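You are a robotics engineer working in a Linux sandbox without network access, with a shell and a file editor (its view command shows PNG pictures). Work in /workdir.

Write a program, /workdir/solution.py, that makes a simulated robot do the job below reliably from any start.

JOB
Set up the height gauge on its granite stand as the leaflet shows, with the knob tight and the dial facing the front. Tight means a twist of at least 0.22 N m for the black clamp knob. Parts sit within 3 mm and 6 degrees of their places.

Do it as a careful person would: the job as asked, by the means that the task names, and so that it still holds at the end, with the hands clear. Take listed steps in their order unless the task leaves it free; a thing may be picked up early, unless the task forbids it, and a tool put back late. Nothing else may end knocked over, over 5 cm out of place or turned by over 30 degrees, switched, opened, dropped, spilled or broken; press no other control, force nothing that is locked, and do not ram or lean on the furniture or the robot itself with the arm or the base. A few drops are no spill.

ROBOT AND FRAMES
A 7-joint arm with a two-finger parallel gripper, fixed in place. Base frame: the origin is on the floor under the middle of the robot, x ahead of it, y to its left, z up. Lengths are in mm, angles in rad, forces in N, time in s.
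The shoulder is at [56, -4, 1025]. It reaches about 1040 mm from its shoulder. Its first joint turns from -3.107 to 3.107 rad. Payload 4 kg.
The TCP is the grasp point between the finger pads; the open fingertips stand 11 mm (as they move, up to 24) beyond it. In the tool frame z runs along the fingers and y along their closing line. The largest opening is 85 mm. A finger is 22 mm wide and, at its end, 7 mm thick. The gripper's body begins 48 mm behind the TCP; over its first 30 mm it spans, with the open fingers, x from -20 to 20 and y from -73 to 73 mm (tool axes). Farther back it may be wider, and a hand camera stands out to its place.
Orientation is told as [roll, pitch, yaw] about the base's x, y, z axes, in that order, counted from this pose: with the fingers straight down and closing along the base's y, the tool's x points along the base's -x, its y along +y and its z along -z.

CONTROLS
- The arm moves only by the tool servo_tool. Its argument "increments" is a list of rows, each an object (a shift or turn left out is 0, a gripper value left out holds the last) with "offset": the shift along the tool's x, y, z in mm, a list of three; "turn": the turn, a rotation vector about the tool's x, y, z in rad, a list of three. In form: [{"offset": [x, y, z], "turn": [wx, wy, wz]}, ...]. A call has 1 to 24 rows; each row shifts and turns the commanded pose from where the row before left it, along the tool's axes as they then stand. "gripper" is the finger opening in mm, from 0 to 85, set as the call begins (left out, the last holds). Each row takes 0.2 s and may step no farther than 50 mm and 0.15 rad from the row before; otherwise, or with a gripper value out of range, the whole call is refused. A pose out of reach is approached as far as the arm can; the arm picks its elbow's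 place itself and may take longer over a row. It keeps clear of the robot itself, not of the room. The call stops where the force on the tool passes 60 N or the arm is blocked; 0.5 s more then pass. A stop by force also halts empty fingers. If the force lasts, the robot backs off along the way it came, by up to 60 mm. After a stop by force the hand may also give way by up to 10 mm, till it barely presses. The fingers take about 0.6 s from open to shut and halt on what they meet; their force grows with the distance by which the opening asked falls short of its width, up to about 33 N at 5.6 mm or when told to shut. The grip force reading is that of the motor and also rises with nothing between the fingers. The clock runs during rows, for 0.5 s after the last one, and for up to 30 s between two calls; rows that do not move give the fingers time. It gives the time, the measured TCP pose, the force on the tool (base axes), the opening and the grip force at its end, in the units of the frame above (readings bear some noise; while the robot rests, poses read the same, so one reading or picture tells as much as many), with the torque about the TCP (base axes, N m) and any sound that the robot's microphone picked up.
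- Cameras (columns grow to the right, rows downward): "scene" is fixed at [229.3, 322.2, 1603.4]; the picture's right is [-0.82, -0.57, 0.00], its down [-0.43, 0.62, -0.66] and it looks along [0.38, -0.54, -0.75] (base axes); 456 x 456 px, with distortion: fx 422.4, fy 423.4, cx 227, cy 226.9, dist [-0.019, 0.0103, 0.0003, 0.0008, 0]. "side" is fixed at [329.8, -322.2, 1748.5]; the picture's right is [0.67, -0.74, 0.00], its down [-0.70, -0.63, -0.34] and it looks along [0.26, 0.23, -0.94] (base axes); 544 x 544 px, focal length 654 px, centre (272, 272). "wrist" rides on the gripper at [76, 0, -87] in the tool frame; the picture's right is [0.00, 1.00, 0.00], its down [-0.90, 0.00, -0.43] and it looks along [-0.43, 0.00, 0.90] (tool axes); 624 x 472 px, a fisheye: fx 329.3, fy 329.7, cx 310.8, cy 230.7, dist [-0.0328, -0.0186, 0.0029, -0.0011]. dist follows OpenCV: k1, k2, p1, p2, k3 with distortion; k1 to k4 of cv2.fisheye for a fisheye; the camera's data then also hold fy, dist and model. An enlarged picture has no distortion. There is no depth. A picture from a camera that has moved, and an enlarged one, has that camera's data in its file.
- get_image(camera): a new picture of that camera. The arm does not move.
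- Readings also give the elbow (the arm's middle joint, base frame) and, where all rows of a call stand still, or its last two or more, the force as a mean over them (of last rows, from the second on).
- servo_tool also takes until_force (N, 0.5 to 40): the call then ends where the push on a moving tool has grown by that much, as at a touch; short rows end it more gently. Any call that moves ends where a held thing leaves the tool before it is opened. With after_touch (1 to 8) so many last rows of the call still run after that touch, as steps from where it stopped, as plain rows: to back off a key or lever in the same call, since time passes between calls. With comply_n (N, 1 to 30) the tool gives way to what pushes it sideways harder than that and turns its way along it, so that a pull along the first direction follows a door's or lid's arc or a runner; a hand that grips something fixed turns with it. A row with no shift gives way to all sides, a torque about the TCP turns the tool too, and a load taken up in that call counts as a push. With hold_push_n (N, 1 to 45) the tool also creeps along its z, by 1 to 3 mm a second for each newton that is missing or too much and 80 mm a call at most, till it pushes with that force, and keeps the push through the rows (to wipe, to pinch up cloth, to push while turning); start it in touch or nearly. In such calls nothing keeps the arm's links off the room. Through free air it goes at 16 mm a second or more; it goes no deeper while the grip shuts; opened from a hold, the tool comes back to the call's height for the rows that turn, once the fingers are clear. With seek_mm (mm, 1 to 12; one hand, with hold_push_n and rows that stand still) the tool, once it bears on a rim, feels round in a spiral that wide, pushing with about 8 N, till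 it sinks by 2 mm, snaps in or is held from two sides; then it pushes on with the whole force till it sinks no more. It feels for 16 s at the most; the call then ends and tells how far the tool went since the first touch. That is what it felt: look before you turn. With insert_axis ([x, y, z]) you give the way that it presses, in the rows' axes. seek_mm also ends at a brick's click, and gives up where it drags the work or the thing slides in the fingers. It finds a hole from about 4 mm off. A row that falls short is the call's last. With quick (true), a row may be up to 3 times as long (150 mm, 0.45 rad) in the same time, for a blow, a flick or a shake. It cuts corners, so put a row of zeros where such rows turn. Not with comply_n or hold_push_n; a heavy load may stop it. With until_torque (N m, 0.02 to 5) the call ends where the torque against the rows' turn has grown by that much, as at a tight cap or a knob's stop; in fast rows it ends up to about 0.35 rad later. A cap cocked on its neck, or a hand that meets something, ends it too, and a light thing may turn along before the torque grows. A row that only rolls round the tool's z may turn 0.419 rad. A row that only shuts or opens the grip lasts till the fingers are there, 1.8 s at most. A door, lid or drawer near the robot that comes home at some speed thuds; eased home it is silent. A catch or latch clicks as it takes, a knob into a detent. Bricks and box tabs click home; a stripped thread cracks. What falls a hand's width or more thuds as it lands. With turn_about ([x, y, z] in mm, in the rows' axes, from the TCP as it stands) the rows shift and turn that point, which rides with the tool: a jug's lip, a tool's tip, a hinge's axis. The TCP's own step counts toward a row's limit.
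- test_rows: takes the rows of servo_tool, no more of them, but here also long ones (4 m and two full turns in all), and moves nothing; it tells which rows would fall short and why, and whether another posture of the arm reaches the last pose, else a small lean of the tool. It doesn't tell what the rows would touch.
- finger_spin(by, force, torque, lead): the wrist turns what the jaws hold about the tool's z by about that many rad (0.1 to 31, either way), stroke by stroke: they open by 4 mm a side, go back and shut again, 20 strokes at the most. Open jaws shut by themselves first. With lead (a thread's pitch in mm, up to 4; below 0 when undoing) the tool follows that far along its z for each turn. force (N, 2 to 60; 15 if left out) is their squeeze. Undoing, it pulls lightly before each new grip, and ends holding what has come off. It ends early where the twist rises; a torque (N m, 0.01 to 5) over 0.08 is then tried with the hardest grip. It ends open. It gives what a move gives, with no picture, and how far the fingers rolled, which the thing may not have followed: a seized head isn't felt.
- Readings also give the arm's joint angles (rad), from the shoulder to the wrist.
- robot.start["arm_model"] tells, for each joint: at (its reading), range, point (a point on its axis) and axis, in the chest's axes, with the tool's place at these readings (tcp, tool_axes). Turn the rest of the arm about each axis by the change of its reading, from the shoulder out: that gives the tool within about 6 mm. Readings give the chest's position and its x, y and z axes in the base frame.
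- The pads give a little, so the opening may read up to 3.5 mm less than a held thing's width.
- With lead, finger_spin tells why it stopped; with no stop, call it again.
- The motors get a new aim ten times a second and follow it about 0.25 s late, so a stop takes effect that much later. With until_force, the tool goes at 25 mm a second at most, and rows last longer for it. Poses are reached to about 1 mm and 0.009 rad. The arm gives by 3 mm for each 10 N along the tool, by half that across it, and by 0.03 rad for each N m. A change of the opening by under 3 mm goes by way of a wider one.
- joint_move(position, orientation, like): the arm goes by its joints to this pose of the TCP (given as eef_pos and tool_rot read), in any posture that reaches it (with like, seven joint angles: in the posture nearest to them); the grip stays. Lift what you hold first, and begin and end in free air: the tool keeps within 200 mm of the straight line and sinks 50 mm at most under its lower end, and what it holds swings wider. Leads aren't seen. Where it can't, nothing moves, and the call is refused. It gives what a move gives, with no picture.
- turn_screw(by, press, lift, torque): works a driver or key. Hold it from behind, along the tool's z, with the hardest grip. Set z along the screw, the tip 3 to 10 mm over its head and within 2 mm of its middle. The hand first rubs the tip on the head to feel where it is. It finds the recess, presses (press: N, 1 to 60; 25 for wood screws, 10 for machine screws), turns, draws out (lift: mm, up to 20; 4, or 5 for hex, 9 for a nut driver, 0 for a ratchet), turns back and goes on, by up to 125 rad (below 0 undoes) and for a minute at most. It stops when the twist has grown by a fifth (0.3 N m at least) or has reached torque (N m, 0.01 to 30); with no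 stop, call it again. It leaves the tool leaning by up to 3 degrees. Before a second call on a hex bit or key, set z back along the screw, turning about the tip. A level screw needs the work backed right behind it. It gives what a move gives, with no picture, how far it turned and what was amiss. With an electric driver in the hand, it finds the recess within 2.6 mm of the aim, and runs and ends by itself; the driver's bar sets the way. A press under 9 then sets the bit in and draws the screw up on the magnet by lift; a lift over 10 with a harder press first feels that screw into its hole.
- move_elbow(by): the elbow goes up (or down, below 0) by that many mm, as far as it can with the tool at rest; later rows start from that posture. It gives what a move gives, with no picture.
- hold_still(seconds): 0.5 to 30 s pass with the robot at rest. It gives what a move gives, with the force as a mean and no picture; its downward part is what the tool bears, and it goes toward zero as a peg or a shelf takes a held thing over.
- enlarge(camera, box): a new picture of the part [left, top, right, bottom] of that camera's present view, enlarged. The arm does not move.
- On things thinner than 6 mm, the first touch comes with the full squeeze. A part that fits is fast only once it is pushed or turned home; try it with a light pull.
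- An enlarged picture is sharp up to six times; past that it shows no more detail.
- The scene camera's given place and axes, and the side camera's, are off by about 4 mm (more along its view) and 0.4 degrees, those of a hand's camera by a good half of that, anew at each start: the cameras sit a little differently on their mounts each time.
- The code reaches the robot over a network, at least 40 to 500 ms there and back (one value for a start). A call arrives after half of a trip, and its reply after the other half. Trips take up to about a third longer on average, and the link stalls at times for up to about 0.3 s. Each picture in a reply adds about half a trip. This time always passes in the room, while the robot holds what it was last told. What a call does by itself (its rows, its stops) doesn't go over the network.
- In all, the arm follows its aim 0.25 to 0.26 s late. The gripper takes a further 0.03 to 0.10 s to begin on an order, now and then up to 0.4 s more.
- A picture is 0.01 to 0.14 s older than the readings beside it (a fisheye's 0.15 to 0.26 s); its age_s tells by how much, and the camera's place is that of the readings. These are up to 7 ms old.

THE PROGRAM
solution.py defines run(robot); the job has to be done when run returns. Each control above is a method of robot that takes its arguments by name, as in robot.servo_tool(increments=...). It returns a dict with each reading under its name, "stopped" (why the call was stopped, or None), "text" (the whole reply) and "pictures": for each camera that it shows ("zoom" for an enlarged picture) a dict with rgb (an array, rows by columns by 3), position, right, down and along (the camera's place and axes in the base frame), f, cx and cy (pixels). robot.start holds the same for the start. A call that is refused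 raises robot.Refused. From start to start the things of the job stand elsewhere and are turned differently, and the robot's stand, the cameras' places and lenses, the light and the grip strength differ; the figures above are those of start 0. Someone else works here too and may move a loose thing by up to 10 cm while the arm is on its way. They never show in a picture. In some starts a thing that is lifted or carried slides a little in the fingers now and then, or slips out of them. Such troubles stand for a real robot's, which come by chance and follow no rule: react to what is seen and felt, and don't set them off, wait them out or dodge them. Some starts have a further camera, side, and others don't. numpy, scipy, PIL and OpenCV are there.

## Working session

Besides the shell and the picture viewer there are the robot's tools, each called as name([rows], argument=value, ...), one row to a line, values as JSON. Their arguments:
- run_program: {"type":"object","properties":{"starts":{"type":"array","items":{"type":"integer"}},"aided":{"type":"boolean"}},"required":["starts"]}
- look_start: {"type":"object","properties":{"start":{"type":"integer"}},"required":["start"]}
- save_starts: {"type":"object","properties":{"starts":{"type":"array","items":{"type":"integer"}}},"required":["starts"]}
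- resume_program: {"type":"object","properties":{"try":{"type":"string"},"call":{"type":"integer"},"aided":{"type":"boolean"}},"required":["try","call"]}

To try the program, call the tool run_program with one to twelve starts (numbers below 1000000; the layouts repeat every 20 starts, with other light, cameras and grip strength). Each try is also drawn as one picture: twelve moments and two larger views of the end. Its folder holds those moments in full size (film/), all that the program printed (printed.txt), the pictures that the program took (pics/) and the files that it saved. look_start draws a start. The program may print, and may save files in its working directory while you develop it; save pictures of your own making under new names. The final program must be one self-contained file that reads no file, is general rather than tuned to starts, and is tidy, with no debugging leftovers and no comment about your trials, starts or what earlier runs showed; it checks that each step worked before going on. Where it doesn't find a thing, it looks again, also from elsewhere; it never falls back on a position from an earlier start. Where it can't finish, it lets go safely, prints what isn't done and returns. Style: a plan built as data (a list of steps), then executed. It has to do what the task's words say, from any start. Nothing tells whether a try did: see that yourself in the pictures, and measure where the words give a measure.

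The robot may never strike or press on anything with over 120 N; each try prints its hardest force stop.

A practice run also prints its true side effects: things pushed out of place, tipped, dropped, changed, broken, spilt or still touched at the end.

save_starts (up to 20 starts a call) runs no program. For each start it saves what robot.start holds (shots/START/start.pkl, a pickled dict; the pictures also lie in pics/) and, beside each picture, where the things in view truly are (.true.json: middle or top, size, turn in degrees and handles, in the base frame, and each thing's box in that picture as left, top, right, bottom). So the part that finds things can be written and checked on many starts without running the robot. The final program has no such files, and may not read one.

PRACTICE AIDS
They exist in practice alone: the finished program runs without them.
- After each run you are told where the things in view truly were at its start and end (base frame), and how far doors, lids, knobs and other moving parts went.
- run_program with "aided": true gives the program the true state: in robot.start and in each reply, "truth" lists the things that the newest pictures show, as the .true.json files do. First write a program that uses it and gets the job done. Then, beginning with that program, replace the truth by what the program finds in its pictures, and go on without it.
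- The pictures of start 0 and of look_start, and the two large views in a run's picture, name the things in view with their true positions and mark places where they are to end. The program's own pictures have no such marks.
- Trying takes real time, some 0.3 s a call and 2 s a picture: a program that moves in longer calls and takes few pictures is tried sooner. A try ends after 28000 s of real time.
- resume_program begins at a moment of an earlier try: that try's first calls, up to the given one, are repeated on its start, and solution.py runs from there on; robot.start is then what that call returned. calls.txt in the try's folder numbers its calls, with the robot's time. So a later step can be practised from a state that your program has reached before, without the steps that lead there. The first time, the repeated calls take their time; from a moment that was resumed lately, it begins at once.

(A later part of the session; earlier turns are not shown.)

```bash
cd /workdir; cat src/e_grips.py src/b_things.py
```

```text
# ---------------------------------------------------------------- choosing grips

FINGER_ROOM, APPROACH = 18, 55
# limits of a Station
ANYHOW, ASLANT, ON_AXIS, ACROSS_AXIS = (1.25, 0.35, 60), (1.25, 0.85, 60), (0.06, 0.06, 2), (0.6, 0.06, 2)

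Move = namedtuple("Move", "cost hold start end")
NO_MOVE = Move(np.inf, None, None, None)


@functools.cache
def holds_of(part):
    """All the ways to have the part between the fingers."""
    holds = []
    for rank, (grip, width, bites) in enumerate(part.grips):
        palm = hand_skin(min(width + FINGER_ROOM, 85))
        palm = palm[palm[:, 2] < -44]
        for lean, (depth, aside) in itertools.product(np.arange(48) * PI / 24, bites):
            pose = grip @ turn(Y * lean) @ FINGERS_DOWN @ shift(aside, 0, depth - fingertip(width))
            skin = place(inverse(pose), part.skin)
            if (min(solid.distance(place(pose, palm)).min() for solid in part.solids) > 3
                    and min(solid.distance(skin).min() for solid in finger_solids(width + 1)) > 0):
                holds.append(Hold(0.4 * rank + 0.25 * (bites[0][0] - depth + abs(aside)), width, pose))
    return holds


class Station:
    """A pose at which a part may be taken or left, and what each hold costs there.

    limits bound the tilt of the fingers, the tilt of their closing line, and how
    far the pads are beside the part's middle.  A station in the part's seat has a
    heading, counted from the right one.  afterwards is where the part ends if left here.
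    """

    def __init__(self, hand, part, pose, limits=ANYHOW, heading=None):
        self.hand, self.part, self.pose, self.limits, self.heading = hand, part, pose, limits, heading
        self.lift, self.efforts, self.afterwards = hand.bench.way_out(part, pose), {}, self
        count = 1 if not part.is_round else 24 if abs(pose[2, 2]) > 0.97 else 2
        self.spun = np.array([pose @ turn(UP * 2 * PI * k / count) for k in range(count)])
        self.least = np.array([self.grips(hold)[0].min(initial=np.inf) for hold in holds_of(part)])

    def grips(self, hold):
        """The poses of the hand that a hold allows here, each with a cost that leaves out reach and room."""
        grips = self.spun @ hold.pose
        leans, slants = np.arccos(np.clip(-grips[:, 2, 2], -1, 1)), np.abs(grips[:, 2, 1])
        pads = grips[:, :3, 3] + grips[:, :3, 2] * (fingertip(hold.width) - 8)
        levers = np.linalg.norm((pads - self.part.centre(self.pose))[:, :2], axis=1)
        allowed = (np.c_[leans, slants, levers] < self.limits).all(1)
        return (hold.cost / 2 + 2 * leans + 5 * leans ** 3 + 10 * slants + levers / 15)[allowed], grips[allowed]

    def rate(self, hold, margin=0.0):
        """The whole cost of a hold here, and the hand in the part's frame."""
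        reach, best = self.hand.reach, (np.inf, None)
        options = [(cost + max(reach.strain(grip), reach.strain(raised(grip, self.lift))), grip)
                   for cost, grip in zip(*self.grips(hold))]
        for cost, grip in sorted(options, key=lambda option: option[0]):
            if cost < best[0] and (total := cost + self.crowding(grip, hold.width, margin)) < best[0]:
                best = total, inverse(self.pose) @ grip
        return best

    def effort(self, index):
        if index not in self.efforts:
            self.efforts[index] = self.rate(holds_of(self.part)[index], margin=1.2)
        return self.efforts[index]

    def crowding(self, grip, width, margin):
        """A cost for the hand's nearness to other things as it comes, grips and lifts; infinite within the margin."""
        bench, away = self.hand.bench, self.hand.reach.within(backed(grip, APPROACH), 3)
        points = np.vstack([hand_skin(min(width + FINGER_ROOM, 85)), hand_skin(width)])
        tips, gap = points[:, 2] > -12, 40
        if place(grip, points)[:, 2].min() < bench.height + margin:
            return np.inf
        for pose in (grip, backed(grip, APPROACH / 2), away, raised(grip, self.lift)):
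            gap = min(gap, bench.gap(place(pose, points[~tips]), self.part))
            if min(gap - 1, bench.gap(place(pose, points[tips]), self.part)) < margin:
                return np.inf
        return 4 * ramp(gap, 20, 2)


def link(start, end):
    """The easiest move of a part from one station to another in one grip."""
    best, bounds = NO_MOVE, start.least + end.least
    for index in np.argsort(bounds):
        if bounds[index] >= best.cost:
            break
        pick_cost, pick = start.effort(index)
        if pick_cost + end.least[index] < best.cost and (cost := pick_cost + end.effort(index)[0]) < best.cost:
            best = Move(cost, holds_of(start.part)[index]._replace(pose=pick), start, end)
    return best


def first_move(starts, goal, make_stations):
    """The first move on the shortest way from one of the starts to the goal, by way of other stations if need be."""
    def onward(origins):
        moves = [(link(origin, station), cost) for origin in origins for cost, station in reached]
        return min((move._replace(cost=move.cost + cost) for move, cost in moves), key=lambda move: move.cost)

    reached, others = [(0, goal)], None
    while reached:
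        move = onward(starts)
        if move.hold:
            return move
        others = make_stations() if others is None else others
        costs = [(onward([station.afterwards]).cost, station) for station in others]
        reached = [(cost, station) for cost, station in costs if cost < np.inf]
        others = [station for cost, station in costs if cost == np.inf]
    raise Trouble(f"no grip brings the {goal.part.name} to its place")

# ---------------------------------------------------------------- the things

class Thing:
    """The shape of a thing, in its own frame.

    solids stand for its bulk, marks are holes and patches on them, curves are
    its edges, and the cylinders in outlined show an outline too.  rests are the
    ways it can lie, each as (turn, number of headings that look different[,
    height of the origin]).  twin turns it over into its own shape.  paint is the
    colour to look for.  A grip is (frame with y along the closing line, width,
    bites); a bite tells how far the fingertips pass the frame's origin, and how far
    to the side of it the middle of the pads lies.
    """

    def __init__(self, name, solids, curves, rests, paint, marks=(), outlined=(), grips=(), twin=None):
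        self.name, self.solids, self.marks = name, solids, list(marks)
        self.curves, self.outlined = np.vstack(curves), [solids[i] for i in outlined]
        self.paint, self.grips, self.twins = paint, grips, [HERE] + ([] if twin is None else [twin])
        self.is_round = rests[0][1] == 1
        self.skin = np.vstack([solid.skin(5) for solid in solids])
        self.middle = (self.skin.min(0) + self.skin.max(0)) / 2
        self.radius = np.linalg.norm(self.skin - self.middle, axis=1).max()
        self.rests = [(shift(z=height[0]) @ turn(vector) if height else self.on(turn(vector), 0), headings)
                      for vector, headings, *height in rests]

    def on(self, pose, floor):
        """The pose, raised or lowered till the thing touches the floor."""
        return raised(pose, floor - place(pose, self.skin)[:, 2].min())

    def carrying(self, parts):
        """The thing with parts on it, each given with its pose."""
        whole = copy.copy(self)
        for part, pose in parts:
            curves = np.c_[place(pose, part.curves[:, :3]), part.curves[:, 3:6] @ pose[:3, :3].T, part.curves[:, 6]]
            whole.curves, whole.solids = np.vstack([whole.curves, curves]), whole.solids + part.at(pose)
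        return whole

    def at(self, pose):
        return [solid.moved(pose) for solid in self.solids]

    def centre(self, pose):
        return place(pose, self.middle)

    def tidied(self, pose):
        """The same shape in the same place: the right way up and, if round, with its y level."""
        pose = max((pose @ twin for twin in self.twins), key=lambda twin: twin[2, 2])
        return pose @ turn(UP * np.arctan2(-pose[2, 1], -pose[2, 0])) if self.is_round else pose

    def alike(self, pose, model):
        """The same shape in the same place, with its frame turned as nearly as can be like a model."""
        pose = min((pose @ twin for twin in self.twins), key=lambda twin: -twin[:3, 2] @ model[:3, 2])
        step = inverse(pose) @ model
        spin = np.arctan2(step[1, 0] - step[0, 1], step[0, 0] + step[1, 1])
        return pose @ turn(UP * spin) if self.is_round else pose

    def laid(self, pose, floor):
        """The way to rest on a floor that is nearest to a pose."""
        pose = self.tidied(pose)
        rest, pose = max(((rest, pose @ twin) for rest, _ in self.rests for twin in self.twins),
                         key=lambda pair: pair[0][2, :3] @ pair[1][2, :3])
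        pose = turn(swing(pose[:3, :3] @ rest[2, :3], UP), self.centre(pose)) @ pose
        return raised(pose, floor + rest[2, 3] - pose[2, 3])

    def edges(self, pose, eye):
        """Points, tangents and bright sides of the edges that the thing itself leaves in sight."""
        eye = place(inverse(pose), eye)
        curves = np.vstack([self.curves] + [c for s in self.outlined for c in s.outline(eye)])
        curves = curves[in_sight(curves[:, :3], eye, self.solids)]
        return place(pose, curves[:, :3]), curves[:, 3:6] @ pose[:3, :3].T, curves[:, 6]


def in_sight(points, eye, solids, shrink=0.7):
    reach = np.linalg.norm(points - eye, axis=1)
    rays = (points - eye) / reach[:, None]
    seen = np.ones(len(points), bool)
    for solid in solids:
        seen &= solid.depth(eye, rays, shrink) > reach
    return seen


def round_rests(lean):
    """A mushroom stands on its stalk, on its head or on its rim, or leans on stalk and rim."""
    return [(UP * 0, 1), (Y * PI, 1), (Y * PI / 2, 24), (Y * lean, 24)]


SOCKET, COLUMN, DIAL_HOLE = shift(y=-30), shift(y=35), shift(y=-65)
D_ARC = (PI - 0.6, 2 * PI + 0.6)
CORNERS = [(2.3, -8.7), (2.3, 8.7)]  # bites that let a leaning hand grip close to the bench
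FACING = turn(X * PI / 2)  # z points out of the dial's face

STAND = Thing(
    "granite stand",
    [box((-75, 75), (-65, 65), (0, 38), "stone"), rod(10, 38, 168.7, at=COLUMN), rod(4, 168.7, 182, at=COLUMN)],
    box_edges((-74.6, 74.6), (-64.6, 64.6), [37.4], 6, spacing=5)
    + [arc(16.05, 37.9, SOCKET, bright=1), arc(12.3, 37.9, SOCKET, bright=-1),
       arc(9.75, 168.7, COLUMN, D_ARC, spacing=1), arc(3, 182, COLUMN, spacing=1.5)],
    rests=[(UP * 0, 36)], paint="stone",
    marks=[rod(16, 37, 38.2, "brass", SOCKET), rod(12.5, 37, 38.4, "dark", SOCKET)])

ANVIL = Thing(
    "round anvil",
    [rod(21, 10, 24), rod(12, 0, 10)],
    [arc(20.4, 24), arc(21, 10.6), arc(20.4, 10), arc(12, 1), arc(11, 0)]
    + [arc(radius + side * 0.38, 24, bright=-side, spacing=3) for radius in (6, 11, 16) for side in (-1, 1)],
    rests=round_rests(0.82), paint="steel", outlined=[0, 1],
    marks=[rod(20.6, 9.9, 24.1, "steel"), rod(11.4, -0.1, 1, "steel")],
    grips=[(shift(z=18), 42, [(5.5, 0), (3, 0)] + CORNERS), (shift(z=12) @ FACING, 24, [(9, 0)])])

SLEEVE = Thing(
    "brass sleeve",
    [rod(16, 0, 108, "brass")],
    [arc(radius, z, spacing=1.5) for radius in (15.75, 11.6) for z in (0, 108)],
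    rests=[(UP * 0, 1), (Y * PI / 2, 36)], paint="brass", outlined=[0],
    marks=[rod(11, -0.1, 108.1)], twin=turn(Y * PI, UP * 54),
    grips=[(shift(z=z), 32, [(8, 0), (3, 0)]) for z in (86, 62)])

ARM = Thing(
    "blue arm",
    [box((-17, 17), (-81, 19), (0, 24), "blue")],
    box_edges((-16.95, 16.95), (-81.1, 18.9), [0.2, 23.8], 8)
    + [curve for z in (0, 24) for curve in
       (arc(10.43, z, span=D_ARC, spacing=1), line((-6, 7.37, z), (6, 7.37, z), spacing=1),
        arc(4.33, z, DIAL_HOLE, spacing=1.2))],
    rests=[(UP * 0, 36), (Y * PI / 2, 36)], paint="blue",
    marks=[rod(9.5, -0.1, 24.1, "hole", shift(y=-1)), rod(4.4, -0.1, 24.1, "hole", DIAL_HOLE)],
    grips=[(shift(y=y, z=12) @ roll @ turn(UP * side * PI / 2), width, [(8, 0), (5, 0), (2, 0)]) for side in (-1, 1)
           for y, roll, width in ((-18, HERE, 34), (-50, HERE, 34), (-31, shift(x=10) @ turn(Y * PI / 2), 24))],
    twin=turn(Y * PI, UP * 12))

KNOB = Thing(
    "black knob",
    [rod(17, 6, 19, "dark"), rod(14.5, 19, 22, "dark"), rod(11.5, 0, 6, "dark")],
    [arc(14.4, 22), arc(16.75, 19.1), arc(17, 6.3), arc(11.5, 0)],
    rests=round_rests(0.76), paint="dark", outlined=[0],
    grips=[(shift(z=12), 34, [(7, 0), (4, 0)] + CORNERS), (shift(z=11) @ FACING, 22, [(9, 0)])])

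DIAL = Thing(
    "dial gauge",
    [rod(28, 3.6, 9.6, "dark", FACING), rod(26, -8.8, 3.6, "steel", FACING), rod(3.5, 25, 35),
     rod(7, -31.5, -25), rod(4, -57.5, -31.5), rod(2, -71.5, -57.5)],
    [arc(radius, z, FACING, bright=bright, spacing=3) for radius, z, bright in
     ((27.6, 9.6, 0), (28, 3.9, 0), (26, 2.3, 0), (26, -7.5, 0), (24.45, -9, 0), (24.7, 9.3, 1), (1.5, 10, -1))]
    + [arc(2.8, 35), arc(3.5, 34.2), arc(6.9, -31.5), line((-1, 0, -71.5), (1, 0, -71.5), spacing=0.5)],
    rests=[(UP * 0, 36, 79.5), (X * PI / 2, 36), (-X * PI / 2, 36), (Y * 1.19, 36), (-Y * 1.19, 36),
           (UP * 0, 36, 31.5)],
    paint="shiny", outlined=[0, 1, 2, 3, 4, 5],
    marks=[rod(24.6, 9, 9.7, "steel", FACING), rod(3, -70, -26, "shiny")],
    grips=[(shift(z=4) @ turn(UP * heading), 19, [(12, 0), (6, 0)]) for heading in (0, PI)]
    + [(shift(y=y) @ turn(UP * side * PI / 2), width, bites) for side in (-1, 1) for y, width, bites in
       ((-6.8, 56, [(9, 0), (6, 0)]), (1.3, 52, [(3, 0)] + CORNERS))])

HOLDER = Thing(
    "gauge holder",
    [box((-35, 35), (-30, 30), (0, 48), "wood")],
    box_edges((-35, 35), (-30, 30), [0.3, 47.8], 6),
    rests=[(UP * 0, 36)], paint="wood", marks=[rod(5, 47, 48.1)])

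TILE = Thing(
    "anvil holder",
    [box((-28, 28), (-28, 28), (0, 14), "steel")],
    box_edges((-27.7, 27.7), (-27.7, 27.7), [13.8], 6),
    rests=[(UP * 0, 24)], paint="steel", marks=[rod(13, 13, 14.1)])


def fingertip(opening):
    """How far the fingertips stand beyond the TCP."""
    return np.sqrt(57.15 ** 2 - (opening / 2 - 5.5) ** 2) - 33


def finger_solids(opening):
    """The fingers and the palm, in the tool's frame."""
    tip, inner = fingertip(opening), opening / 2
    solids = [box((-17, 17), (-42, 42), (-98, -48))]
    for side in (-1, 1):
        for x, y0, y1, z0, z1 in ((11, 0, 7, -8, 0), (11, 0, 13.5, -40, -6), (18, 1, 31, -52, -34)):
            solids.append(box((-x, x), (side * (inner + y0), side * (inner + y1)), (tip + z0, tip + z1)))
        solids.append(box((-20, 20), (side * max(0.6 * inner + 3, 8), side * (60 + 0.3 * inner)), (-90, tip - 50)))
    return solids


WRIST_SOLIDS = [rod(39, -265, -97), rod(52, -360, -265), box((-56, -30), (-17, 17), (-115, -78)),
                box((35, 96), (-14, 14), (-122, -82)), box((30, 75), (-47, 47), (-166, -138))]
```

```bash
cd /workdir; cat src/d_motion.py
```

```text
# ---------------------------------------------------------------- moving

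FINGERS_DOWN = frame(axes=np.diag([-1.0, 1, -1]))

Hold = namedtuple("Hold", "cost width pose")  # pose: the hand in the frame of the part


class Trouble(Exception):
    """Something did not go as planned."""


def hand_pose(coordinates):
    """The pose of the tool from its place (3 numbers), its lean (2) and its yaw."""
    return frame(coordinates[:3]) @ turn(np.r_[coordinates[3:5], 0]) @ turn(UP * coordinates[5]) @ FINGERS_DOWN


HOME = hand_pose(np.array([440, 0, 1120, 0, 0, PI]))


@functools.cache
def hand_skin(opening):
    """Points on the hand, in the tool's frame."""
    return np.vstack([solid.skin(6) for solid in finger_solids(opening)] + [s.skin(14) for s in WRIST_SOLIDS])


class Reach:
    """How the arm stands, elbow up, at a pose of the tool."""

    FOLDED, OFF_AXIS = 270, 195  # the wrist's least distance from the shoulder, and from the upright through it
    BENT = 2.0  # the wrist's greatest bend

    def __init__(self, start):
        points = np.array(start["arm_model"]["point"] + [start["arm_model"]["tcp"]])
        self.shoulder = np.r_[points[0, :2], points[1, 2]] + start["chest position"]
        self.upper, self.fore, self.wrist = np.linalg.norm(np.diff(points[1::2], axis=0), axis=1)
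        self.longest = self.upper + self.fore

    def to_wrist(self, pose):
        return pose[:3, 3] - self.wrist * pose[:3, 2] - self.shoulder

    def azimuth(self, point):
        return np.arctan2(*(point - self.shoulder)[1::-1])

    def forearm(self, pose):
        """The direction from the elbow to the wrist."""
        out = self.to_wrist(pose)
        stretch, ahead = np.linalg.norm(out), unit(out)
        cosine = np.clip((self.fore ** 2 + stretch ** 2 - self.upper ** 2) / (2 * self.fore * stretch), -1, 1)
        return cosine * ahead + np.sqrt(1 - cosine ** 2) * unit(ahead * ahead[2] - UP)

    def posture(self, pose):
        """The stretch from shoulder to wrist, and the three angles of the wrist."""
        out, forearm = self.to_wrist(pose), self.forearm(pose)
        hinge = unit(np.cross(forearm, pose[:3, 2]))
        swivel, bend = np.arccos(np.clip([hinge @ unit(np.cross(UP, out)), forearm @ pose[:3, 2]], -1, 1))
        return np.linalg.norm(out), swivel, bend, np.arctan2(hinge @ pose[:3, 0], -hinge @ pose[:3, 1])

    def strain(self, pose):
        """A cost: small where the arm is at ease, infinite where it can't go."""
        stretch, swivel, bend, roll = self.posture(pose)
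        spare, is_cramped = self.longest - stretch, np.hypot(*self.to_wrist(pose)[:2]) < self.OFF_AXIS - 5
        if spare < 3 or stretch < self.FOLDED - 5 or is_cramped:
            return np.inf
        if swivel > 1.7 or not 0.12 < bend < self.BENT - 0.01 or abs(roll) > 2.85:
            return np.inf
        return (6 * ramp(spare, 25, 3) + 3 * ramp(bend, 0.3, 0.12) + 2 * ramp(swivel, 0.7, 1.7)
                + 0.15 * abs(roll) + 3 * ramp(abs(roll), 2.3, 2.85))

    def coordinates(self, pose):
        """The numbers for hand_pose, with the yaw counted so that the wrist never winds past its stop."""
        lean = swing(-UP, pose[:3, 2])
        level = turn(-lean) @ pose @ FINGERS_DOWN
        rough = self.azimuth(self.shoulder + self.to_wrist(pose)) + PI + self.posture(pose)[3]
        return np.r_[pose[:3, 3], lean[:2], rough + wrap(np.arctan2(level[1, 0], level[0, 0]) - rough)]

    def within(self, pose, spare):
        """The pose, drawn toward the shoulder, pushed off it or unbent as far as the arm needs."""
        out = self.to_wrist(pose)
        level, stretches = np.hypot(*out[:2]), np.array([self.FOLDED, self.longest - spare])
        least, most = np.sqrt(np.maximum(stretches ** 2 - out[2] ** 2, self.OFF_AXIS ** 2))
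        pose = frame(out * [1, 1, 0] * (np.clip(level, least, most) / level - 1)) @ pose
        bend = swing(pose[:3, 2], self.forearm(pose))
        excess = np.linalg.norm(bend) - self.BENT
        return turn(unit(bend) * excess, pose[:3, 3]) @ pose if excess > 0 else pose


class Bench:
    """What is known of the bench: its height, the things on it and the leaflets behind them."""

    def __init__(self, height):
        self.height, self.poses, self.last_seen, self.boards = height, {}, {}, []
        self.grid, self.mat = None, False

    def lose(self, thing):
        self.last_seen[thing] = thing.centre(self.poses.pop(thing))

    def remoteness(self, thing, pose):
        """From 0 to 2: how far a pose is from where the thing was seen last, and from the stand."""
        centre = thing.centre(pose)
        last, stand = self.last_seen.get(thing, centre), self.poses.get(STAND, pose)[:3, 3]
        return ramp(np.linalg.norm((centre - last)[:2]), 60, 400) + ramp(np.linalg.norm((centre - stand)[:2]), 330, 530)

    def add_mat(self, overview):
        self.grid, self.mat = overview.grid, self.mat | overview.mat

    def add_board(self, a, b):
        """A leaflet rises from its lower edge a to b, leaning away from the robot."""
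        axes = np.c_[np.cross(unit(b - a), UP), unit(b - a), UP]
        sheet = box((0, 60), (-15, np.linalg.norm(b - a) + 15), (0, 305))
        self.boards.append(sheet.moved(frame(a, axes) @ turn(Y * 0.42)))

    def is_taken(self, thing, pose):
        """Whether what looks like the thing at a pose is another thing, or a picture on a leaflet."""
        skin = place(pose, thing.skin)
        inside = np.any([solid.distance(skin) < -1.5 for solid in self.solids(thing, STAND, TILE) + self.boards], 0)
        return thing is not STAND and inside.mean() > 0.15

    def solids(self, *but):
        return [solid for thing, pose in self.poses.items() if thing not in but for solid in thing.at(pose)]

    def room(self, points, *but):
        """The least distance, up to 40 mm, from some points to the bench and all that is on it."""
        return min(points[:, 2].min() - self.height, self.gap(points, *but))

    def gap(self, points, *but):
        """The least distance, up to 40 mm, from some points to what is on the bench."""
        least, middle = 40, (points.min(0) + points.max(0))[None] / 2
        radius = np.linalg.norm(np.ptp(points, axis=0)) / 2
        for solid in self.solids(*but) + self.boards:
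            if solid.distance(middle)[0] < radius + least:
                near = points[((points - solid.pose[:3, 3]) ** 2).sum(1) < (np.linalg.norm(solid.half) + 40) ** 2]
                least = min(least, solid.distance(near).min(initial=40))
        return least

    def tops(self, *but):
        """Points spread over the level tops that a part could come to rest on."""
        points = []
        for solid in self.solids(*but):
            if solid.pose[2, 2] > 0.98 and solid.half[0] > (20 if solid.is_round else 15):
                xs, ys = (np.linspace(-half, half, 2 * int(half / 26) + 3)[1::2] for half in solid.half[:2])
                points += [place(solid.pose, np.array([x, y, solid.half[2]])) for x in xs for y in ys]
        return points

    def floors(self, eye, point, *but):
        """The heights of the bench and of the tops that a line of sight passes closely."""
        heights = [self.height]
        for top in self.tops(*but):
            is_passed = np.linalg.norm(np.cross(top + UP * 10 - eye, unit(point - eye))) < 45
            if is_passed and top[2] < eye[2] - 100 and min(abs(top[2] - other) for other in heights) > 8:
                heights.append(top[2])
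        return heights

    def free_spots(self, reach, count, *but):
        """Places on the job's own patch of mat and off its edge, with room around them and within easy reach."""
        middle = np.mean([pose[:3, 3] for pose in self.poses.values()], 0)
        _, patches = cv2.connectedComponents(cv2.medianBlur(np.uint8(self.mat), 3), connectivity=4)
        nearby = patches[(patches > 0) & (np.linalg.norm(self.grid - middle, axis=2) < 250)]
        own = np.uint8(patches == np.bincount(nearby).argmax())
        bare, inland = (cv2.distanceTransform(mask, cv2.DIST_L2, 5)[::4, ::4].ravel() * Overview.PITCH
                        for mask in (own, filled(self.mat, 20)))
        points = self.grid[::4, ::4].reshape(-1, 3) * [1, 1, 0] + UP * self.height
        room = np.min([solid.distance(points) for solid in self.solids(*but) + self.boards], 0)
        score = (np.minimum(room, 130) + 3 * np.minimum(np.minimum(bare, room), 60) + 5 * np.minimum(inland, 90)
                 - 0.5 * np.abs(np.linalg.norm((points - reach.shoulder)[:, :2], axis=1) - 510)
                 - 0.4 * np.linalg.norm((points - middle)[:, :2], axis=1))
        spots = []
        for _ in range(count):
            spots.append(points[score.argmax()])
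            score[np.linalg.norm(points - spots[-1], axis=1) < 110] = -np.inf
        return spots

    def way_out(self, thing, pose):
        """How far a thing has to rise from a pose to be clear of everything."""
        lift = 8
        while lift < 170 and self.room(place(raised(pose, lift), thing.skin), thing) < 6:
            lift += 2
        return lift


class Hand:
    """The arm and its gripper.  aim is the pose that the motors are told, pose the one measured."""

    def __init__(self, robot, bench):
        self.robot, self.bench, self.reach = robot, bench, Reach(robot.start)
        self.load, self.load_pose, self.load_width = None, None, 0
        self.note(robot.start)
        self.aim = self.pose

    def note(self, reply):
        axes = Rotation.from_euler("xyz", reply["tool_rot"]).as_matrix()
        self.pose = frame(reply["eef_pos"], axes) @ FINGERS_DOWN
        self.reply, self.opening, self.at_rest = reply, reply["gripper_width"], False
        if self.load and self.opening < 4:
            lost, self.load, self.aim = self.load, None, self.pose
            self.bench.last_seen[lost] = lost.centre(self.pose @ self.load_pose)
            raise Trouble(f"the {lost.name} slipped out of the fingers")

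    def take(self, part, hold):
        self.load, self.load_pose, self.load_width = part, inverse(hold.pose), hold.width

    def hold(self):
        """The present hold; a round part's frame is spun till its y is the closing line or, in a grip
        from face to face, the tool's x."""
        pose = inverse(self.load_pose)
        spin = np.arctan2(*pose[:2, 1 if abs(pose[2, 1]) < 0.7 else 0]) if self.load.is_round else 0
        return Hold(0, self.load_width, turn(UP * spin) @ pose)

    def bite(self):
        """How far up from the fingertips the pads bear on the load."""
        x, depth = np.mgrid[-11:12, :38].reshape(2, -1)
        pad = np.c_[x, np.full(len(x), self.load_width / 2), fingertip(self.opening) - depth]
        gaps = np.min([solid.distance(pad) for solid in self.load.at(self.load_pose)], 0)
        return depth[gaps < gaps.min() + 0.2].max()

    def rest(self):
        if not self.at_rest:
            self.note(self.robot.hold_still(seconds=0.5))
            self.at_rest = True

    def step_through(self, poses, **options):
        """One call that leads through some poses; tells whether it ran to its end."""
        steps = [inverse(a) @ b for a, b in zip([self.aim] + poses, poses)]
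        rows = [{"offset": step[:3, 3].tolist(), "turn": rotation_vector(step).tolist()} for step in steps]
        self.note(self.robot.servo_tool(increments=rows, **options))
        self.aim = self.pose if self.reply["stopped"] else poses[-1]
        return not self.reply["stopped"]

    def insist(self, poses):
        if not self.step_through(poses):
            raise Trouble(f"a move was stopped: {self.reply['stopped']}")

    def set_opening(self, opening):
        self.step_through([self.aim] * 3, gripper=float(min(opening, 85)))

    def line_to(self, start, goal, spare=3):
        """Poses at small steps from start to goal."""
        a, b = self.reach.coordinates(start), self.reach.coordinates(goal)
        count = int(max(np.linalg.norm((b - a)[:3]) / 16, np.linalg.norm((b - a)[3:]) / 0.06)) + 1
        return [self.reach.within(hand_pose(a + (b - a) * t), spare) for t in np.linspace(0, 1, count + 1)[1:]]

    def follow(self, path):
        """Goes along a line of poses, easing in and out."""
        pace = 1.2 if self.load else 0.7  # rows for each step
        for piece in np.array_split(np.arange(len(path)), int(pace * len(path) / 22) + 1):
            known = np.array([self.reach.coordinates(pose) for pose in [self.aim] + [path[i] for i in piece]])
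            known[:, 5] = np.unwrap(known[:, 5])
            times = np.linspace(0, 1, min(int(pace * len(piece)) + 4, 25))[1:]
            marks = (3 - 2 * times) * times ** 2 * len(piece)
            eased = np.array([np.interp(marks, np.arange(len(known)), column) for column in known.T]).T
            self.insist([hand_pose(row) for row in eased])

    def room(self, pose, *but):
        """How far the hand and its load would be from everything else."""
        points = hand_skin(round(self.opening))
        if self.load:
            points = np.vstack([points, place(self.load_pose, self.load.skin)])
        return self.bench.room(place(pose, points), *but)

    def route(self, goal):
        """Lines of poses that lead to the goal: straight, or up, across and down."""
        ends = self.aim, goal
        lowest = min(end[2, 3] for end in ends)
        tight = min(min(self.room(end) for end in ends) - 1.5, 8)
        spare = min(12, *(self.reach.longest - self.reach.posture(end)[0] for end in ends))
        best = np.inf, None, -np.inf
        heights = np.arange(lowest, max(lowest + 100, self.bench.height + 400), 35)
        for height, rise in itertools.product(heights, (raised, backed)):
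            tops = [self.reach.within(rise(end, height - end[2, 3]), spare) if height > end[2, 3] + 5 else end
                    for end in ends]
            if rise is backed and max(end[2, 2] for end in ends) < -0.97:
                continue
            corners = [ends[0], *tops, goal]
            legs = [self.line_to(a, b, spare) for a, b in zip(corners, corners[1:]) if a is not b]
            rooms = np.array([self.room(pose) for leg in legs for pose in leg])
            crowding = (ramp(rooms, 30, 0) ** 3).sum()
            cost = crowding + 0.015 * len(rooms) + 100 * max(0, tight - rooms.min())
            if cost < best[0]:
                best = cost, legs, rooms.min()
            if cost > best[0] + 0.3 and best[2] > tight or crowding == 0:
                break
        if best[2] < min(tight, 1):
            raise Trouble("there is no free way")
        return best[1]

    def lift_elbow(self):
        """Brings an elbow that has sagged sideways back to the top."""
        reach = self.reach
        top = reach.shoulder + reach.to_wrist(self.pose) - reach.fore * reach.forearm(self.pose)
        sag = top[2] - self.reply["elbow"][2]
        if sag > 30:
            self.note(self.robot.move_elbow(by=float(sag)))

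    def travel(self, goal):
        if self.is_twisted() and not self.load:
            self.straighten()
        self.go(goal)

    def go(self, goal):
        self.lift_elbow()
        self.aim = self.pose
        for leg in self.route(goal):
            self.follow(leg)
        if apart(self.pose, goal)[0] > 12:
            raise Trouble("the arm fell short")

    def settle(self, goal, point=UP * 0, tolerance=0.6):
        """Corrects the aim till a point that rides with the tool is where the goal has it."""
        for _ in range(6):
            error = place(goal, point) - place(self.pose, point)
            angle = rotation_vector(goal @ inverse(self.pose))
            askew = np.linalg.norm(angle) > 0.011
            if np.linalg.norm(error * [1, 1, 0.5]) < tolerance and not askew:
                return
            if np.linalg.norm(error) > 15 or np.linalg.norm(angle) > 0.14:
                raise Trouble("the hand is far off its aim")
            gain = 1 - 0.7 / max(np.linalg.norm(error), 1.4)
            self.insist([frame(error * gain) @ turn(angle * 0.7 * askew, place(self.aim, point)) @ self.aim])

    def slide(self, vector, force, step=4):
        """Shifts the hand in short steps; tells whether it got there before meeting the force."""
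        count = int(np.clip(np.ceil(np.linalg.norm(vector) / step), 1, 24))
        aim, start, way = self.aim, self.pose[:3, 3], unit(vector)
        if self.step_through([frame(vector * (i + 1) / count) @ aim for i in range(count)], until_force=force):
            return True
        self.aim = frame(way * (way @ (self.pose[:3, 3] - start))) @ aim
        return False

    def feel(self, width, push):
        """Presses down and feels round for a hole."""
        down = -UP @ self.pose[:3, :3]
        self.step_through([self.aim] * 2, hold_push_n=push, seek_mm=width, insert_axis=down.tolist())
        self.aim = self.pose

    def screw(self, axis, angle, torque, lead):
        """Screws down what is between the fingers, about the upright through a point, and lets go;
        tells whether the twist rose to the torque."""
        self.load = None
        if self.pose[2, 2] > -0.997:
            return self.screw_aslant(axis, angle, torque, lead)
        self.note(self.robot.finger_spin(by=angle, force=25, torque=torque, lead=lead))
        self.aim = self.pose
        return "twist" in (self.reply["stopped"] or "")

    def screw_aslant(self, axis, angle, torque, lead):
        """The same for a hand that leans, and so has to swing to and fro as a whole."""
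        def swing_back(yaw):
            goal = turn(UP * yaw, axis) @ middle
            self.set_opening(width + 12)
            self.circle(axis, rotation_vector(goal @ inverse(self.pose))[2], 0.1)
            self.settle(goal, tolerance=0.9)

        middle, width, stalls = self.pose, self.opening, 0
        yaws = [yaw for yaw in np.arange(-11, 12) * 0.05 if self.reach.strain(turn(UP * yaw, axis) @ middle) < np.inf]
        if len(yaws) < 8:
            raise Trouble("the arm has no room to swing")
        while stalls == 1 or angle > 0 and not stalls:
            swing_back(max(yaws))
            self.set_opening(0)
            is_free = self.circle(axis, -np.ptp(yaws), 0.05, until_torque=torque)
            if self.opening < 20 or not (is_free or "torque" in self.reply["stopped"]):
                raise Trouble("the fingers lost their hold in turning")
            turned = max(yaws) - rotation_vector(self.pose @ inverse(middle))[2]
            middle, angle = raised(middle, -lead * turned / (2 * PI)), angle - turned
            stalls = 0 if is_free else stalls + 1
        swing_back(0)
        return stalls > 0

    def circle(self, axis, angle, pace, **options):
        """Swings the hand about the upright through a point; tells whether it got all the way."""
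        count = int(abs(angle) / pace) + 1
        row = {"turn": (UP * angle / count @ self.pose[:3, :3]).tolist()}
        point = place(inverse(self.pose), np.r_[axis[:2], self.pose[2, 3]])
        self.note(self.robot.servo_tool(increments=[row] * count, turn_about=point.tolist(), **options))
        self.aim = self.pose
        return not self.reply["stopped"]

    def rise(self, height):
        """Goes up to a height, to end with the fingers pointing down."""
        if self.pose[2, 3] < height:
            x, y, *_, yaw = self.reach.coordinates(self.pose)
            self.go(self.reach.within(hand_pose(np.array([x, y, height, 0, 0, yaw])), 20))

    def is_twisted(self):
        """Whether the arm has left the posture that Reach describes."""
        joints = self.reply["joint angles"]
        return joints[5] < 0 or abs(joints[4]) > 2 or abs(joints[6]) > 2.95 or abs(joints[2]) > 1.2

    def straighten(self):
        """Rises clear and goes home, into the posture with the elbow up."""
        with contextlib.suppress(Trouble):
            self.rise(HOME[2, 3])
        if self.pose[2, 3] < self.bench.height + 270:
            raise Trouble("the hand does not get clear")
        angles = Rotation.from_matrix((HOME @ FINGERS_DOWN)[:3, :3]).as_euler("xyz")
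        self.note(self.robot.joint_move(position=HOME[:3, 3].tolist(), orientation=angles.tolist(),
                                        like=[0, 0.2, 0, 1.4, 0, 1.5, 0]))
        self.aim = self.pose


class Camera:
    """Takes the pictures of the hand camera."""

    def __init__(self, robot, hand):
        self.robot, self.hand, self.lens = robot, hand, Lens()
        self.sample = robot.start["pictures"]["wrist"]
        self.seat = inverse(hand.pose) @ View(self.sample, self.lens, []).given

    def view(self, picture, past_load=True):
        hand = self.hand
        solids = finger_solids(hand.opening) + (hand.load.at(hand.load_pose) if hand.load and past_load else [])
        return View(picture, self.lens, [solid.moved(hand.pose) for solid in solids])

    def hand_at(self, view):
        """The hand's pose as the picture tells it, which is finer than its reading."""
        return view.given @ inverse(self.seat)

    def whole(self):
        self.hand.rest()
        return self.view(self.robot.get_image(camera="wrist")["pictures"]["wrist"])

    def close_up(self, points, margin, past_load=True):
        """An enlarged picture of those of some points that are ahead, and a margin in mm around them."""
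        self.hand.rest()
        points = place(inverse(self.hand.pose @ self.seat), points)
        ahead = unit(points)[:, 2]
        points = points[ahead > min(0.82, ahead.max() - 0.2)]
        size = np.array(self.sample["rgb"].shape[1::-1])
        pixels = np.clip(project(self.sample, points), 0, size)
        border = margin * self.sample["f"] / np.linalg.norm(points.mean(0))
        side = int(np.clip(np.ptp(pixels, axis=0).max() + 2 * border, 100, 400))
        corner = np.clip((pixels.min(0) + pixels.max(0) - side) / 2, 0, size - side).astype(int)
        reply = self.robot.enlarge(camera="wrist", box=[*corner.tolist(), *(corner + side).tolist()])
        return self.view(reply["pictures"]["zoom"], past_load)

    def lookout(self, point, height):
        """A pose of the hand at a height, with the camera looking down on the bench around a point."""
        reach = self.hand.reach
        azimuth = reach.azimuth(point)
        side = np.array([np.sin(azimuth), -np.cos(azimuth)])
        pose = hand_pose(np.r_[point[:2], height, side * 0.44, azimuth + PI])
        return reach.within(frame((pose - pose @ self.seat)[:3, 3] * [1, 1, 0]) @ pose, 30)

    def viewpoint(self, thing, pose, distance, roll=0.0, lean=0.1, not_from=()):
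        """A pose of the hand that shows the thing well, near to a wished roll and outward lean,
        and not from some directions."""
        reach, centre = self.hand.reach, thing.centre(pose)
        azimuth = reach.azimuth(centre)
        side = np.array([np.sin(azimuth), -np.cos(azimuth)])
        target = place(self.seat, np.array([0, -0.1, 1]) * distance)
        points, others = place(pose, thing.skin[::7]), self.hand.bench.solids(thing)
        options = []
        for yaw, tip, extra in itertools.product(np.linspace(-2, 2, 11), np.linspace(-0.15, 0.6, 6), (1, 1.3)):
            option = hand_pose(np.r_[centre, side * tip, azimuth + PI + yaw]) @ frame(-target * extra)
            eye = (option @ self.seat)[:3, 3]
            cost = reach.strain(option) + abs(yaw - roll) + 3 * abs(tip - lean) + 3 * extra
            cost += sum(15 * ramp(np.linalg.norm(unit(eye - centre) - way), 0.5, 0.1) for way in not_from)
            options.append((cost + 10 * (1 - in_sight(points, eye, others).mean()), option))
        for cost, option in sorted(options, key=lambda entry: entry[0]):
            if cost < np.inf and self.hand.room(option) > 25:
                return option
        raise Trouble(f"the {thing.name} can't be looked at")
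```

```bash
cd /workdir; cat build.sh dev/plan.py dev/ed.py dev/sum.sh; cat dev/debug.py; ls dev; nproc
```

```text
#!/bin/bash
# ./build.sh [final|dump]
cd /workdir
cat src/a_geometry.py src/b_things.py src/c_vision.py src/d_motion.py src/e_grips.py src/f_job.py > solution.py
if [ "$1" != final ]; then cat dev/debug.py >> solution.py; fi
if [ "$1" = dump ]; then echo "_S['dump'] = True" >> solution.py; fi
python -m py_compile solution.py && wc -l solution.py
exec(open('/workdir/dev/lib.py').read())
import json
NAMES={STAND:'granite gauge stand',ANVIL:'round anvil',ARM:'blue gauge arm',KNOB:'black clamp knob',DIAL:'dial gauge',SLEEVE:'brass height sleeve',HOLDER:'gauge holder',TILE:'anvil holder'}
class Fake:
    class Refused(Exception): pass
    def __init__(s,n): s.start=pickle.load(open(f'/workdir/shots/{n}/start.pkl','rb'))
def truth(s):
    T={}
    for f in glob.glob(f'/workdir/shots/{s}/pics/*.true.json'):
        d=json.load(open(f))
        for t in (d if isinstance(d,list) else d.get('things',d)): T[t['name']]=t
    return T
def make(n):
    job=Job(Fake(n)); T=truth(n); b=job.bench
    for th,name in NAMES.items():
        t=T.get(name)
        if not t: continue
        R=turn(UP*np.radians(t['yaw']))
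        if t['tilt']>45: R=R@turn(X*PI/2)
        p=frame(np.array(t['centre'])-th.centre(R))@R
        b.poses[th]=p if th is DIAL else th.on(p,740)
    if HOLDER not in b.poses and n!=12: b.poses[HOLDER]=frame(b.poses[DIAL][:3,3]*[1,1,0]+UP*740)
    t=T.get('leaflet') or dict(centre=[b.poses[STAND][0,3]+290,b.poses[STAND][1,3],0])
    cands=[t for t in T.values() if 'leaflet' in t['name']]
    x,y=t['centre'][:2]; x=max(x-60,max(p[0,3] for p in b.poses.values())+60)
    b.add_board(np.array([x,y-210,740.]),np.array([x,y+210,740.]))
    b.grid=plane_grid(np.array([600.0,0,740]),X,Y,660,3.0)[:,90:-90]
    c=b.poses[STAND][:3,3]
    b.mat=(np.abs(b.grid[...,1]-c[1])<300)&(b.grid[...,0]>c[0]-250)&(b.grid[...,0]<x)
    job.hand.opening=85; b.poses.setdefault(ARM, frame(c+[0,200,0]))
    return job
def chain(job,part):
    out=[]; t=time.time()
    try:
        for _ in range(6):
            m=job.plan_move(part); g=m.start.pose@m.hold.pose; put=m.end.effort(next(i for i,h in enumerate(holds_of(part)) if h.cost==m.hold.cost and h.width==m.hold.width and m.start.efforts.get(i,(0,None))[1] is m.hold.pose))[1]; e=m.end.pose@put
            out.append('[c%.0f w%d l%d>%d %s]'%(m.cost,m.hold.width,np.degrees(np.arccos(-g[2,2].clip(-1,1))),np.degrees(np.arccos(-e[2,2].clip(-1,1))),'t%d'%np.degrees(np.arccos(m.end.pose[2,2].clip(-1,1))) if m.end.heading is None else 'seat%d'%np.degrees(m.end.heading)))
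            job.poses[part]=m.end.afterwards.pose
            if m.end.heading==0: break
    except Trouble as e: out.append('FAIL')
    job.poses[part]=job.finder.seat_of(part)
    return part.name.split()[-1][:4]+''.join(out)+('%.0fs'%(time.time()-t) if time.time()-t>2 else '')
if __name__=='__main__':
    for n in range(20):
        job=make(n); print(n,*[chain(job,p) for p in SEATS if p in job.poses])
def sub(path, old, new, count=1):
    s=open(path).read()
    assert s.count(old)>=1, (path, old)
    if count==1: assert s.count(old)==1, (path, old, s.count(old))
    open(path,'w').write(s.replace(old,new))
A,B,C,D,E,F=['/workdir/src/'+n+'.py' for n in ('a_geometry','b_things','c_vision','d_motion','e_grips','f_job')]
G='/workdir/dev/debug.py'
#!/bin/bash
# sum.sh NNN : one summary per start
for d in /workdir/runs/$1_start*; do echo "== $(basename $d) $(tail -1 $d/log.txt | tr -s ' ')"; grep -a "PRINT\|TRUE\|Error\|FAILED\|>> feel\|>> put_down\|lower False" $d/log.txt | grep -av "TEXT\|is set up" | tr -s ' ' | cut -c1-${W:-150}; done


# ======== DEBUG WRAPPER (not part of the final program)
import time as _time, pickle as _pickle, traceback as _tb
from PIL import Image as _Image
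np.set_printoptions(suppress=True, linewidth=200, precision=2)
_log = open('log.txt', 'w'); _S = dict(T={}, clock=0, n=0, pics=0, job=None, faults=[])
_N = {STAND:'granite gauge stand',ANVIL:'round anvil',ARM:'blue gauge arm',KNOB:'black clamp knob',DIAL:'dial gauge',SLEEVE:'brass height sleeve',HOLDER:'gauge holder',TILE:'anvil holder'}
_NN = {k.name: v for k, v in _N.items()}
def _L(*a): _print('%3d %6.1f' % (_S['n'], _S['clock']), *a, file=_log, flush=True)
_print = print
def print(*a, **k):
    _print(' '.join(map(str, a)).split(': ', 1)[-1][:40], **k); _L('PRINT', *a)
def _desc(th, pose):
    if pose is None: return 'None'
    s = '%s yaw %.1f tilt %.1f' % (th.centre(pose), np.degrees(np.arctan2(pose[1,0], pose[0,0])), np.degrees(np.arccos(np.clip(pose[2,2], -1, 1))))
    t = _S['T'].get(_NN[th.name])
    if t: s += ' | true %s %s %s' % (t['centre'], t['yaw'], t['tilt'])
    return s
class _Robot:
    def __init__(s, r):
        s._r = r; s.start = r.start; s.Refused = r.Refused; s._take(r.start)
        if 'wrist' not in s.start.get('pictures', {}):
            s.start = dict(r.start); s.start.update(r.hold_still(seconds=0.5)); s.start['pictures'] = r.get_image(camera='wrist')['pictures']
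    def _take(s, r):
        if r.get('truth'): _S['T'].update({t['name']: t for t in r['truth']})
        _S['clock'] = r.get('clock', _S['clock'])
    def __getattr__(s, name):
        f = getattr(s._r, name)
        def g(**k):
            if _S['n'] > _S.get('cap', 750): raise SystemError('call cap')
            r = f(**k); _S['n'] += 1; s._take(r)
            if name not in ('enlarge', 'get_image', 'hold_still') and 'eef_pos' in r:
                kk = {a: (len(b) if a == 'increments' else b) for a, b in k.items()}
                _L('   .', name[:6], *kk.items(), 'p', r['eef_pos'], 'F', r['contact_force'], 'T', r['wrist_torque'], 'w', r['gripper_width'], 'j', np.round(r['joint angles'], 1)[[0, 2, 4, 5]].tolist(), 'STOP' if r['stopped'] else '')
                x = {a: b for a, b in r.items() if a not in ('pictures','truth','text','eef_pos','tool_rot','contact_force','wrist_torque','joint angles','elbow','chest position','chest axes','clock','stopped','gripper_width','grasp_force','mean force') and not a.startswith(('joints allow', 'stopped in'))}
                if x or (r['stopped'] and 'as was asked' not in r['stopped']): _L('   TEXT', x, (r['stopped'] or '')[:90])
            return r
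        return g
def _draw(views, thing, pose, others, tag):
    ims = []
    for view in views:
        im = np.array(view.picture['rgb']).copy()
        if pose is not None:
            pts, n, g, seen = edge_gaps(view, thing, pose, 1.2, others)
            for p, ok in zip(view.project(pts), seen & (np.abs(g) < .45)): cv2.circle(im, (int(p[0]*16), int(p[1]*16)), 18, (0,255,0) if ok else (255,0,0), -1, cv2.LINE_AA, 4)
        ims.append(cv2.resize(im, (600, 600), interpolation=cv2.INTER_AREA))
    im = np.hstack(ims); name = 'f%03d_%s_%s' % (_S['n'], thing.name.split()[-1], tag)
    cv2.putText(im, name, (5, 20), 0, .7, (255, 255, 0), 2)
    _Image.fromarray(im).save(name + '.jpg', quality=85)
    if _S.get('dump') or tag == 'exa':
        S = lambda ss: [(s.pose, s.half, s.is_round) for s in ss]
        _pickle.dump(dict(pictures=[v.picture for v in views], mount=views[0].lens.mount, mat=views[0].lens.mat, hands=[S(v.hand) for v in views], others=S(others), pose=pose, thing=thing.name, handpose=_S['job'].hand.pose, T=dict(_S['T']), args=_S.get('args')), open(name + '.pkl', 'wb'))
_recognise = recognise
def recognise(views, thing, spot, floors, others):
    t = _time.process_time(); fit = _recognise(views, thing, spot, floors, others); _S['args'] = spot, floors
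    _L('recognise', thing.name, len(views), 'share %.2f merit %.2f' % (fit.share, fit.merit), _desc(thing, fit.pose), 'cpu %.1f' % (_time.process_time() - t)); _draw(views, thing, fit.pose, others, 'rec' if len(views) < 2 else 'exa')
    return fit
def _wrap(cls, name, after=None):
    f = getattr(cls, name)
    def g(self, *a, **k):
        t = _time.process_time()
        _L('>>', name, *[x.name if isinstance(x, Thing) else x for x in a if isinstance(x, (Thing, int, float))])
        try: r = f(self, *a, **k)
        except Exception as e:
            if not getattr(e, '_seen', 0): _L('!!', name, repr(e) if isinstance(e, Trouble) else 'Error ' + _tb.format_exc()[-900:]); e._seen = 1
            raise
        if after: _L('<<', name, after(self, a, r), 'cpu %.1f' % (_time.process_time() - t))
        return r
    g.__name__ = name
    setattr(cls, name, g)
def _six(p): return '%s %s' % (p[:3, 3], np.degrees(rotation_vector(p)))
_measure = Finder.measure
def _dmeasure(self, thing, *a, **k):
    ok = _measure(self, thing, *a, **k); pose = self.poses[thing]; others = self.bench.solids(thing)
    sh = self.landmarks(thing); _L('fit' if ok else 'FIT FAILED', thing.name, '%.2f n %d' % edge_quality([self.view], sh, pose, others), _desc(thing, pose)); _draw([self.view], sh, pose, others, 'fit')
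    return ok
Finder.measure = _dmeasure
_close = Camera.close_up
def _dclose(self, *a, **k): _S['view'] = _close(self, *a, **k); return _S['view']
Camera.close_up = _dclose
_ml = Finder.measure_load
def _measure_load(self):
    h = self.hand; b = h.load_pose; _ml(self); v = _S['view']; pose = self.camera.hand_at(v) @ h.load_pose
    _L('load' if h.load_pose is not b else 'LOAD FIT FAILED', '%.2f n %d' % edge_quality([v], h.load, pose), 'bite', h.bite(), 'change', place(h.load_pose, h.load.middle) - place(b, h.load.middle), np.degrees(rotation_vector(h.load_pose @ inverse(b))), _desc(h.load, pose)); _draw([v], h.load, pose, (), 'load')
Finder.measure_load = _measure_load
_wrap(Finder, 'calibrate', lambda s, a, r: 'mount %s bench %.2f %s' % (_six(s.camera.lens.mount), s.bench.height, _desc(STAND, s.poses[STAND])))
_wrap(Job, 'plan_move', lambda s, a, r: 'cost %.2f w %d pick %s %s to %s %s' % (r.cost, r.hold.width, s.hand.reach.coordinates(r.start.pose @ r.hold.pose), np.array(s.hand.reach.posture(r.start.pose @ r.hold.pose)), r.end.heading, _desc(a[0], r.end.pose).split('|')[0]))
_wrap(Job, 'is_seated', lambda s, a, r: '%s %s' % (r, _six(inverse(s.finder.seat_of(a[0])) @ s.poses[a[0]])))
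_settle = Hand.settle
def _dsettle(self, goal, *a, **k):
    n = _S['n']; pt = a[0] if a else UP * 0; e0 = place(self.pose, pt) - place(goal, pt); r = _settle(self, goal, *a, **k)
    _L('settled in', _S['n'] - n, 'from', e0, 'to', place(self.pose, pt) - place(goal, pt), np.degrees(rotation_vector(self.pose @ inverse(goal))), 'aim off', self.aim[:3, 3] - self.pose[:3, 3])
    return r
Hand.settle = _dsettle
for _n in ('centre_dial', 'grip', 'pick', 'insert', 'release', 'tighten', 'put_down', 'recover', 'let_go', 'hover', 'lift', 'fit', 'start', 'withdraw'): _wrap(Job, _n)
_wrap(Job, 'lower', lambda s, a, r: r)
for _n in ('search', 'find', 'examine', 'has_dropped_in', 'survey'): _wrap(Finder, _n)
_wrap(Hand, 'straighten'); _wrap(Hand, 'feel')
PLAN = [(a, getattr(Job, b.__name__), *c) for a, b, *c in PLAN]
_init = Job.__init__
def _dinit(self, robot): _S['job'] = self; _init(self, robot)
Job.__init__ = _dinit
# fault injection: (part word, method after which the fingers open, nth time, extra rise, pitch)
_FAULTS = {}
def _fault(job, where):
    h = job.hand
    for f in _S['faults']:
        if h.load and f[0] in h.load.name and f[1] == where:
            _S['faults'].remove(f); _L('FAULT', f)
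            if where == 'lift': h.follow(h.line_to(h.aim, h.reach.within(raised(turn(np.array(f[3]), h.aim[:3, 3]) @ h.aim, f[2]), 10)))
            else: h.follow(h.line_to(h.aim, h.reach.within(frame(f[2]) @ h.aim, 10)))
            h.step_through([h.aim] * 3, gripper=85.); h.step_through([h.aim] * 5, gripper=0.)
_lift, _hover = Job.lift, Job.hover
def _flift(self): _lift(self); _fault(self, 'lift')
def _fhover(self, station): r = _hover(self, station); _fault(self, 'hover'); return r
Job.lift, Job.hover = _flift, _fhover
_run = run
def run(robot):
    if _S.get('random'):
        rng = np.random.default_rng(int(abs(np.sum(np.array(robot.start['eef_pos']) * [1e5, 1e3, 10]) + robot.start['pictures']['wrist']['rgb'].sum())))
        for w in rng.choice(_S.get('parts', ['anvil', 'sleeve', 'arm', 'knob', 'dial']), _S['random'], replace=False):
            a = rng.uniform(0, 2 * PI); d = np.array([np.cos(a), np.sin(a), 0])
            if rng.random() < _S.get('p_lift', .5): _S['faults'].append((str(w), 'lift', int(rng.uniform(40, 100)), np.round(d * rng.uniform(0.2, 0.7), 2).tolist()))
            else: _S['faults'].append((str(w), 'hover', np.round(d * rng.uniform(0, 70)).tolist()))
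        _L('FAULTS', _S['faults'])
    try: _run(_Robot(robot))
    except Exception:
        _L(_tb.format_exc()); _print(_tb.format_exc()[-60:])
    j = _S['job']; T = _S['T']
    if T.get(_N[STAND]):
        st = frame(T[_N[STAND]]['centre']) @ turn(UP * np.radians(T[_N[STAND]]['yaw'])) @ shift(z=-91); out = []
        for th in SEATS:
            t = T.get(_N[th])
            if t: out.append('%s %s t%d%s' % (th.name.split()[-1][:5], np.round(place(inverse(st), np.array(t['centre'])) - th.centre(SEATS[th].pose)).astype(int).tolist(), t['tilt'], '' if th.is_round else ' y%d' % np.degrees(wrap(np.radians(t['yaw'] - T[_N[STAND]]['yaw'])))))
        _L('TRUE', *out)
    for th in (ANVIL, SLEEVE, ARM, KNOB, DIAL):
        try: _L('END', th.name, _six(inverse(j.finder.seat_of(th)) @ j.poses[th]))
        except KeyError: pass
    _L('cpu', _time.process_time())
_grips = Station.grips
def _lgrips(self, hold):
    c, g = _grips(self, hold)
    if _S.get('lean') and self.limits == ACROSS_AXIS: k = g[:, 2, 2] > -np.cos(_S['lean']); return c[k], g[k]
    return c, g
Station.grips = _lgrips
_kl = Job.knob_limits
Job.knob_limits = lambda self: ACROSS_AXIS if _S.get('lean') else _kl(self)
_ov = Finder.overview
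def _dov(self, lookout):
    o = _ov(self, lookout); b = self.bench; S = lambda ss: [(s.pose, s.half, s.is_round) for s in ss]
    if _S['n'] > 45: _pickle.dump(dict(picture=o.view.picture, mount=o.view.lens.mount, mat=o.view.lens.mat, hand=S(o.view.hand), poses={t.name: p for t, p in b.poses.items()}, last={t.name: p for t, p in b.last_seen.items()}, height=b.height, T=dict(_S['T'])), open('f%03d_ov.pkl' % _S['n'], 'wb'))
    return o
Finder.overview = _dov
L.sh
base0.py
base1.py
bundle.py
cols.pkl
debug.py
ed.py
final_030.py
gather_parts.py
hand14.pkl
lg.sh
lib.py
m1.py
m2.py
m3.py
meas.py
mont.py
plan.py
s1.py
sum.sh
t1.py
t10.py
t11.py
t12.py
t13.py
t14.py
t15.py
t16.py
t17.py
t18.py
t19.py
t2.py
t20.py
t21.py
t22.py
t23.py
t3.py
t4.py
t5.py
t6.py
t7.py
t8.py
t9.py
v1.py
v2.py
2
```

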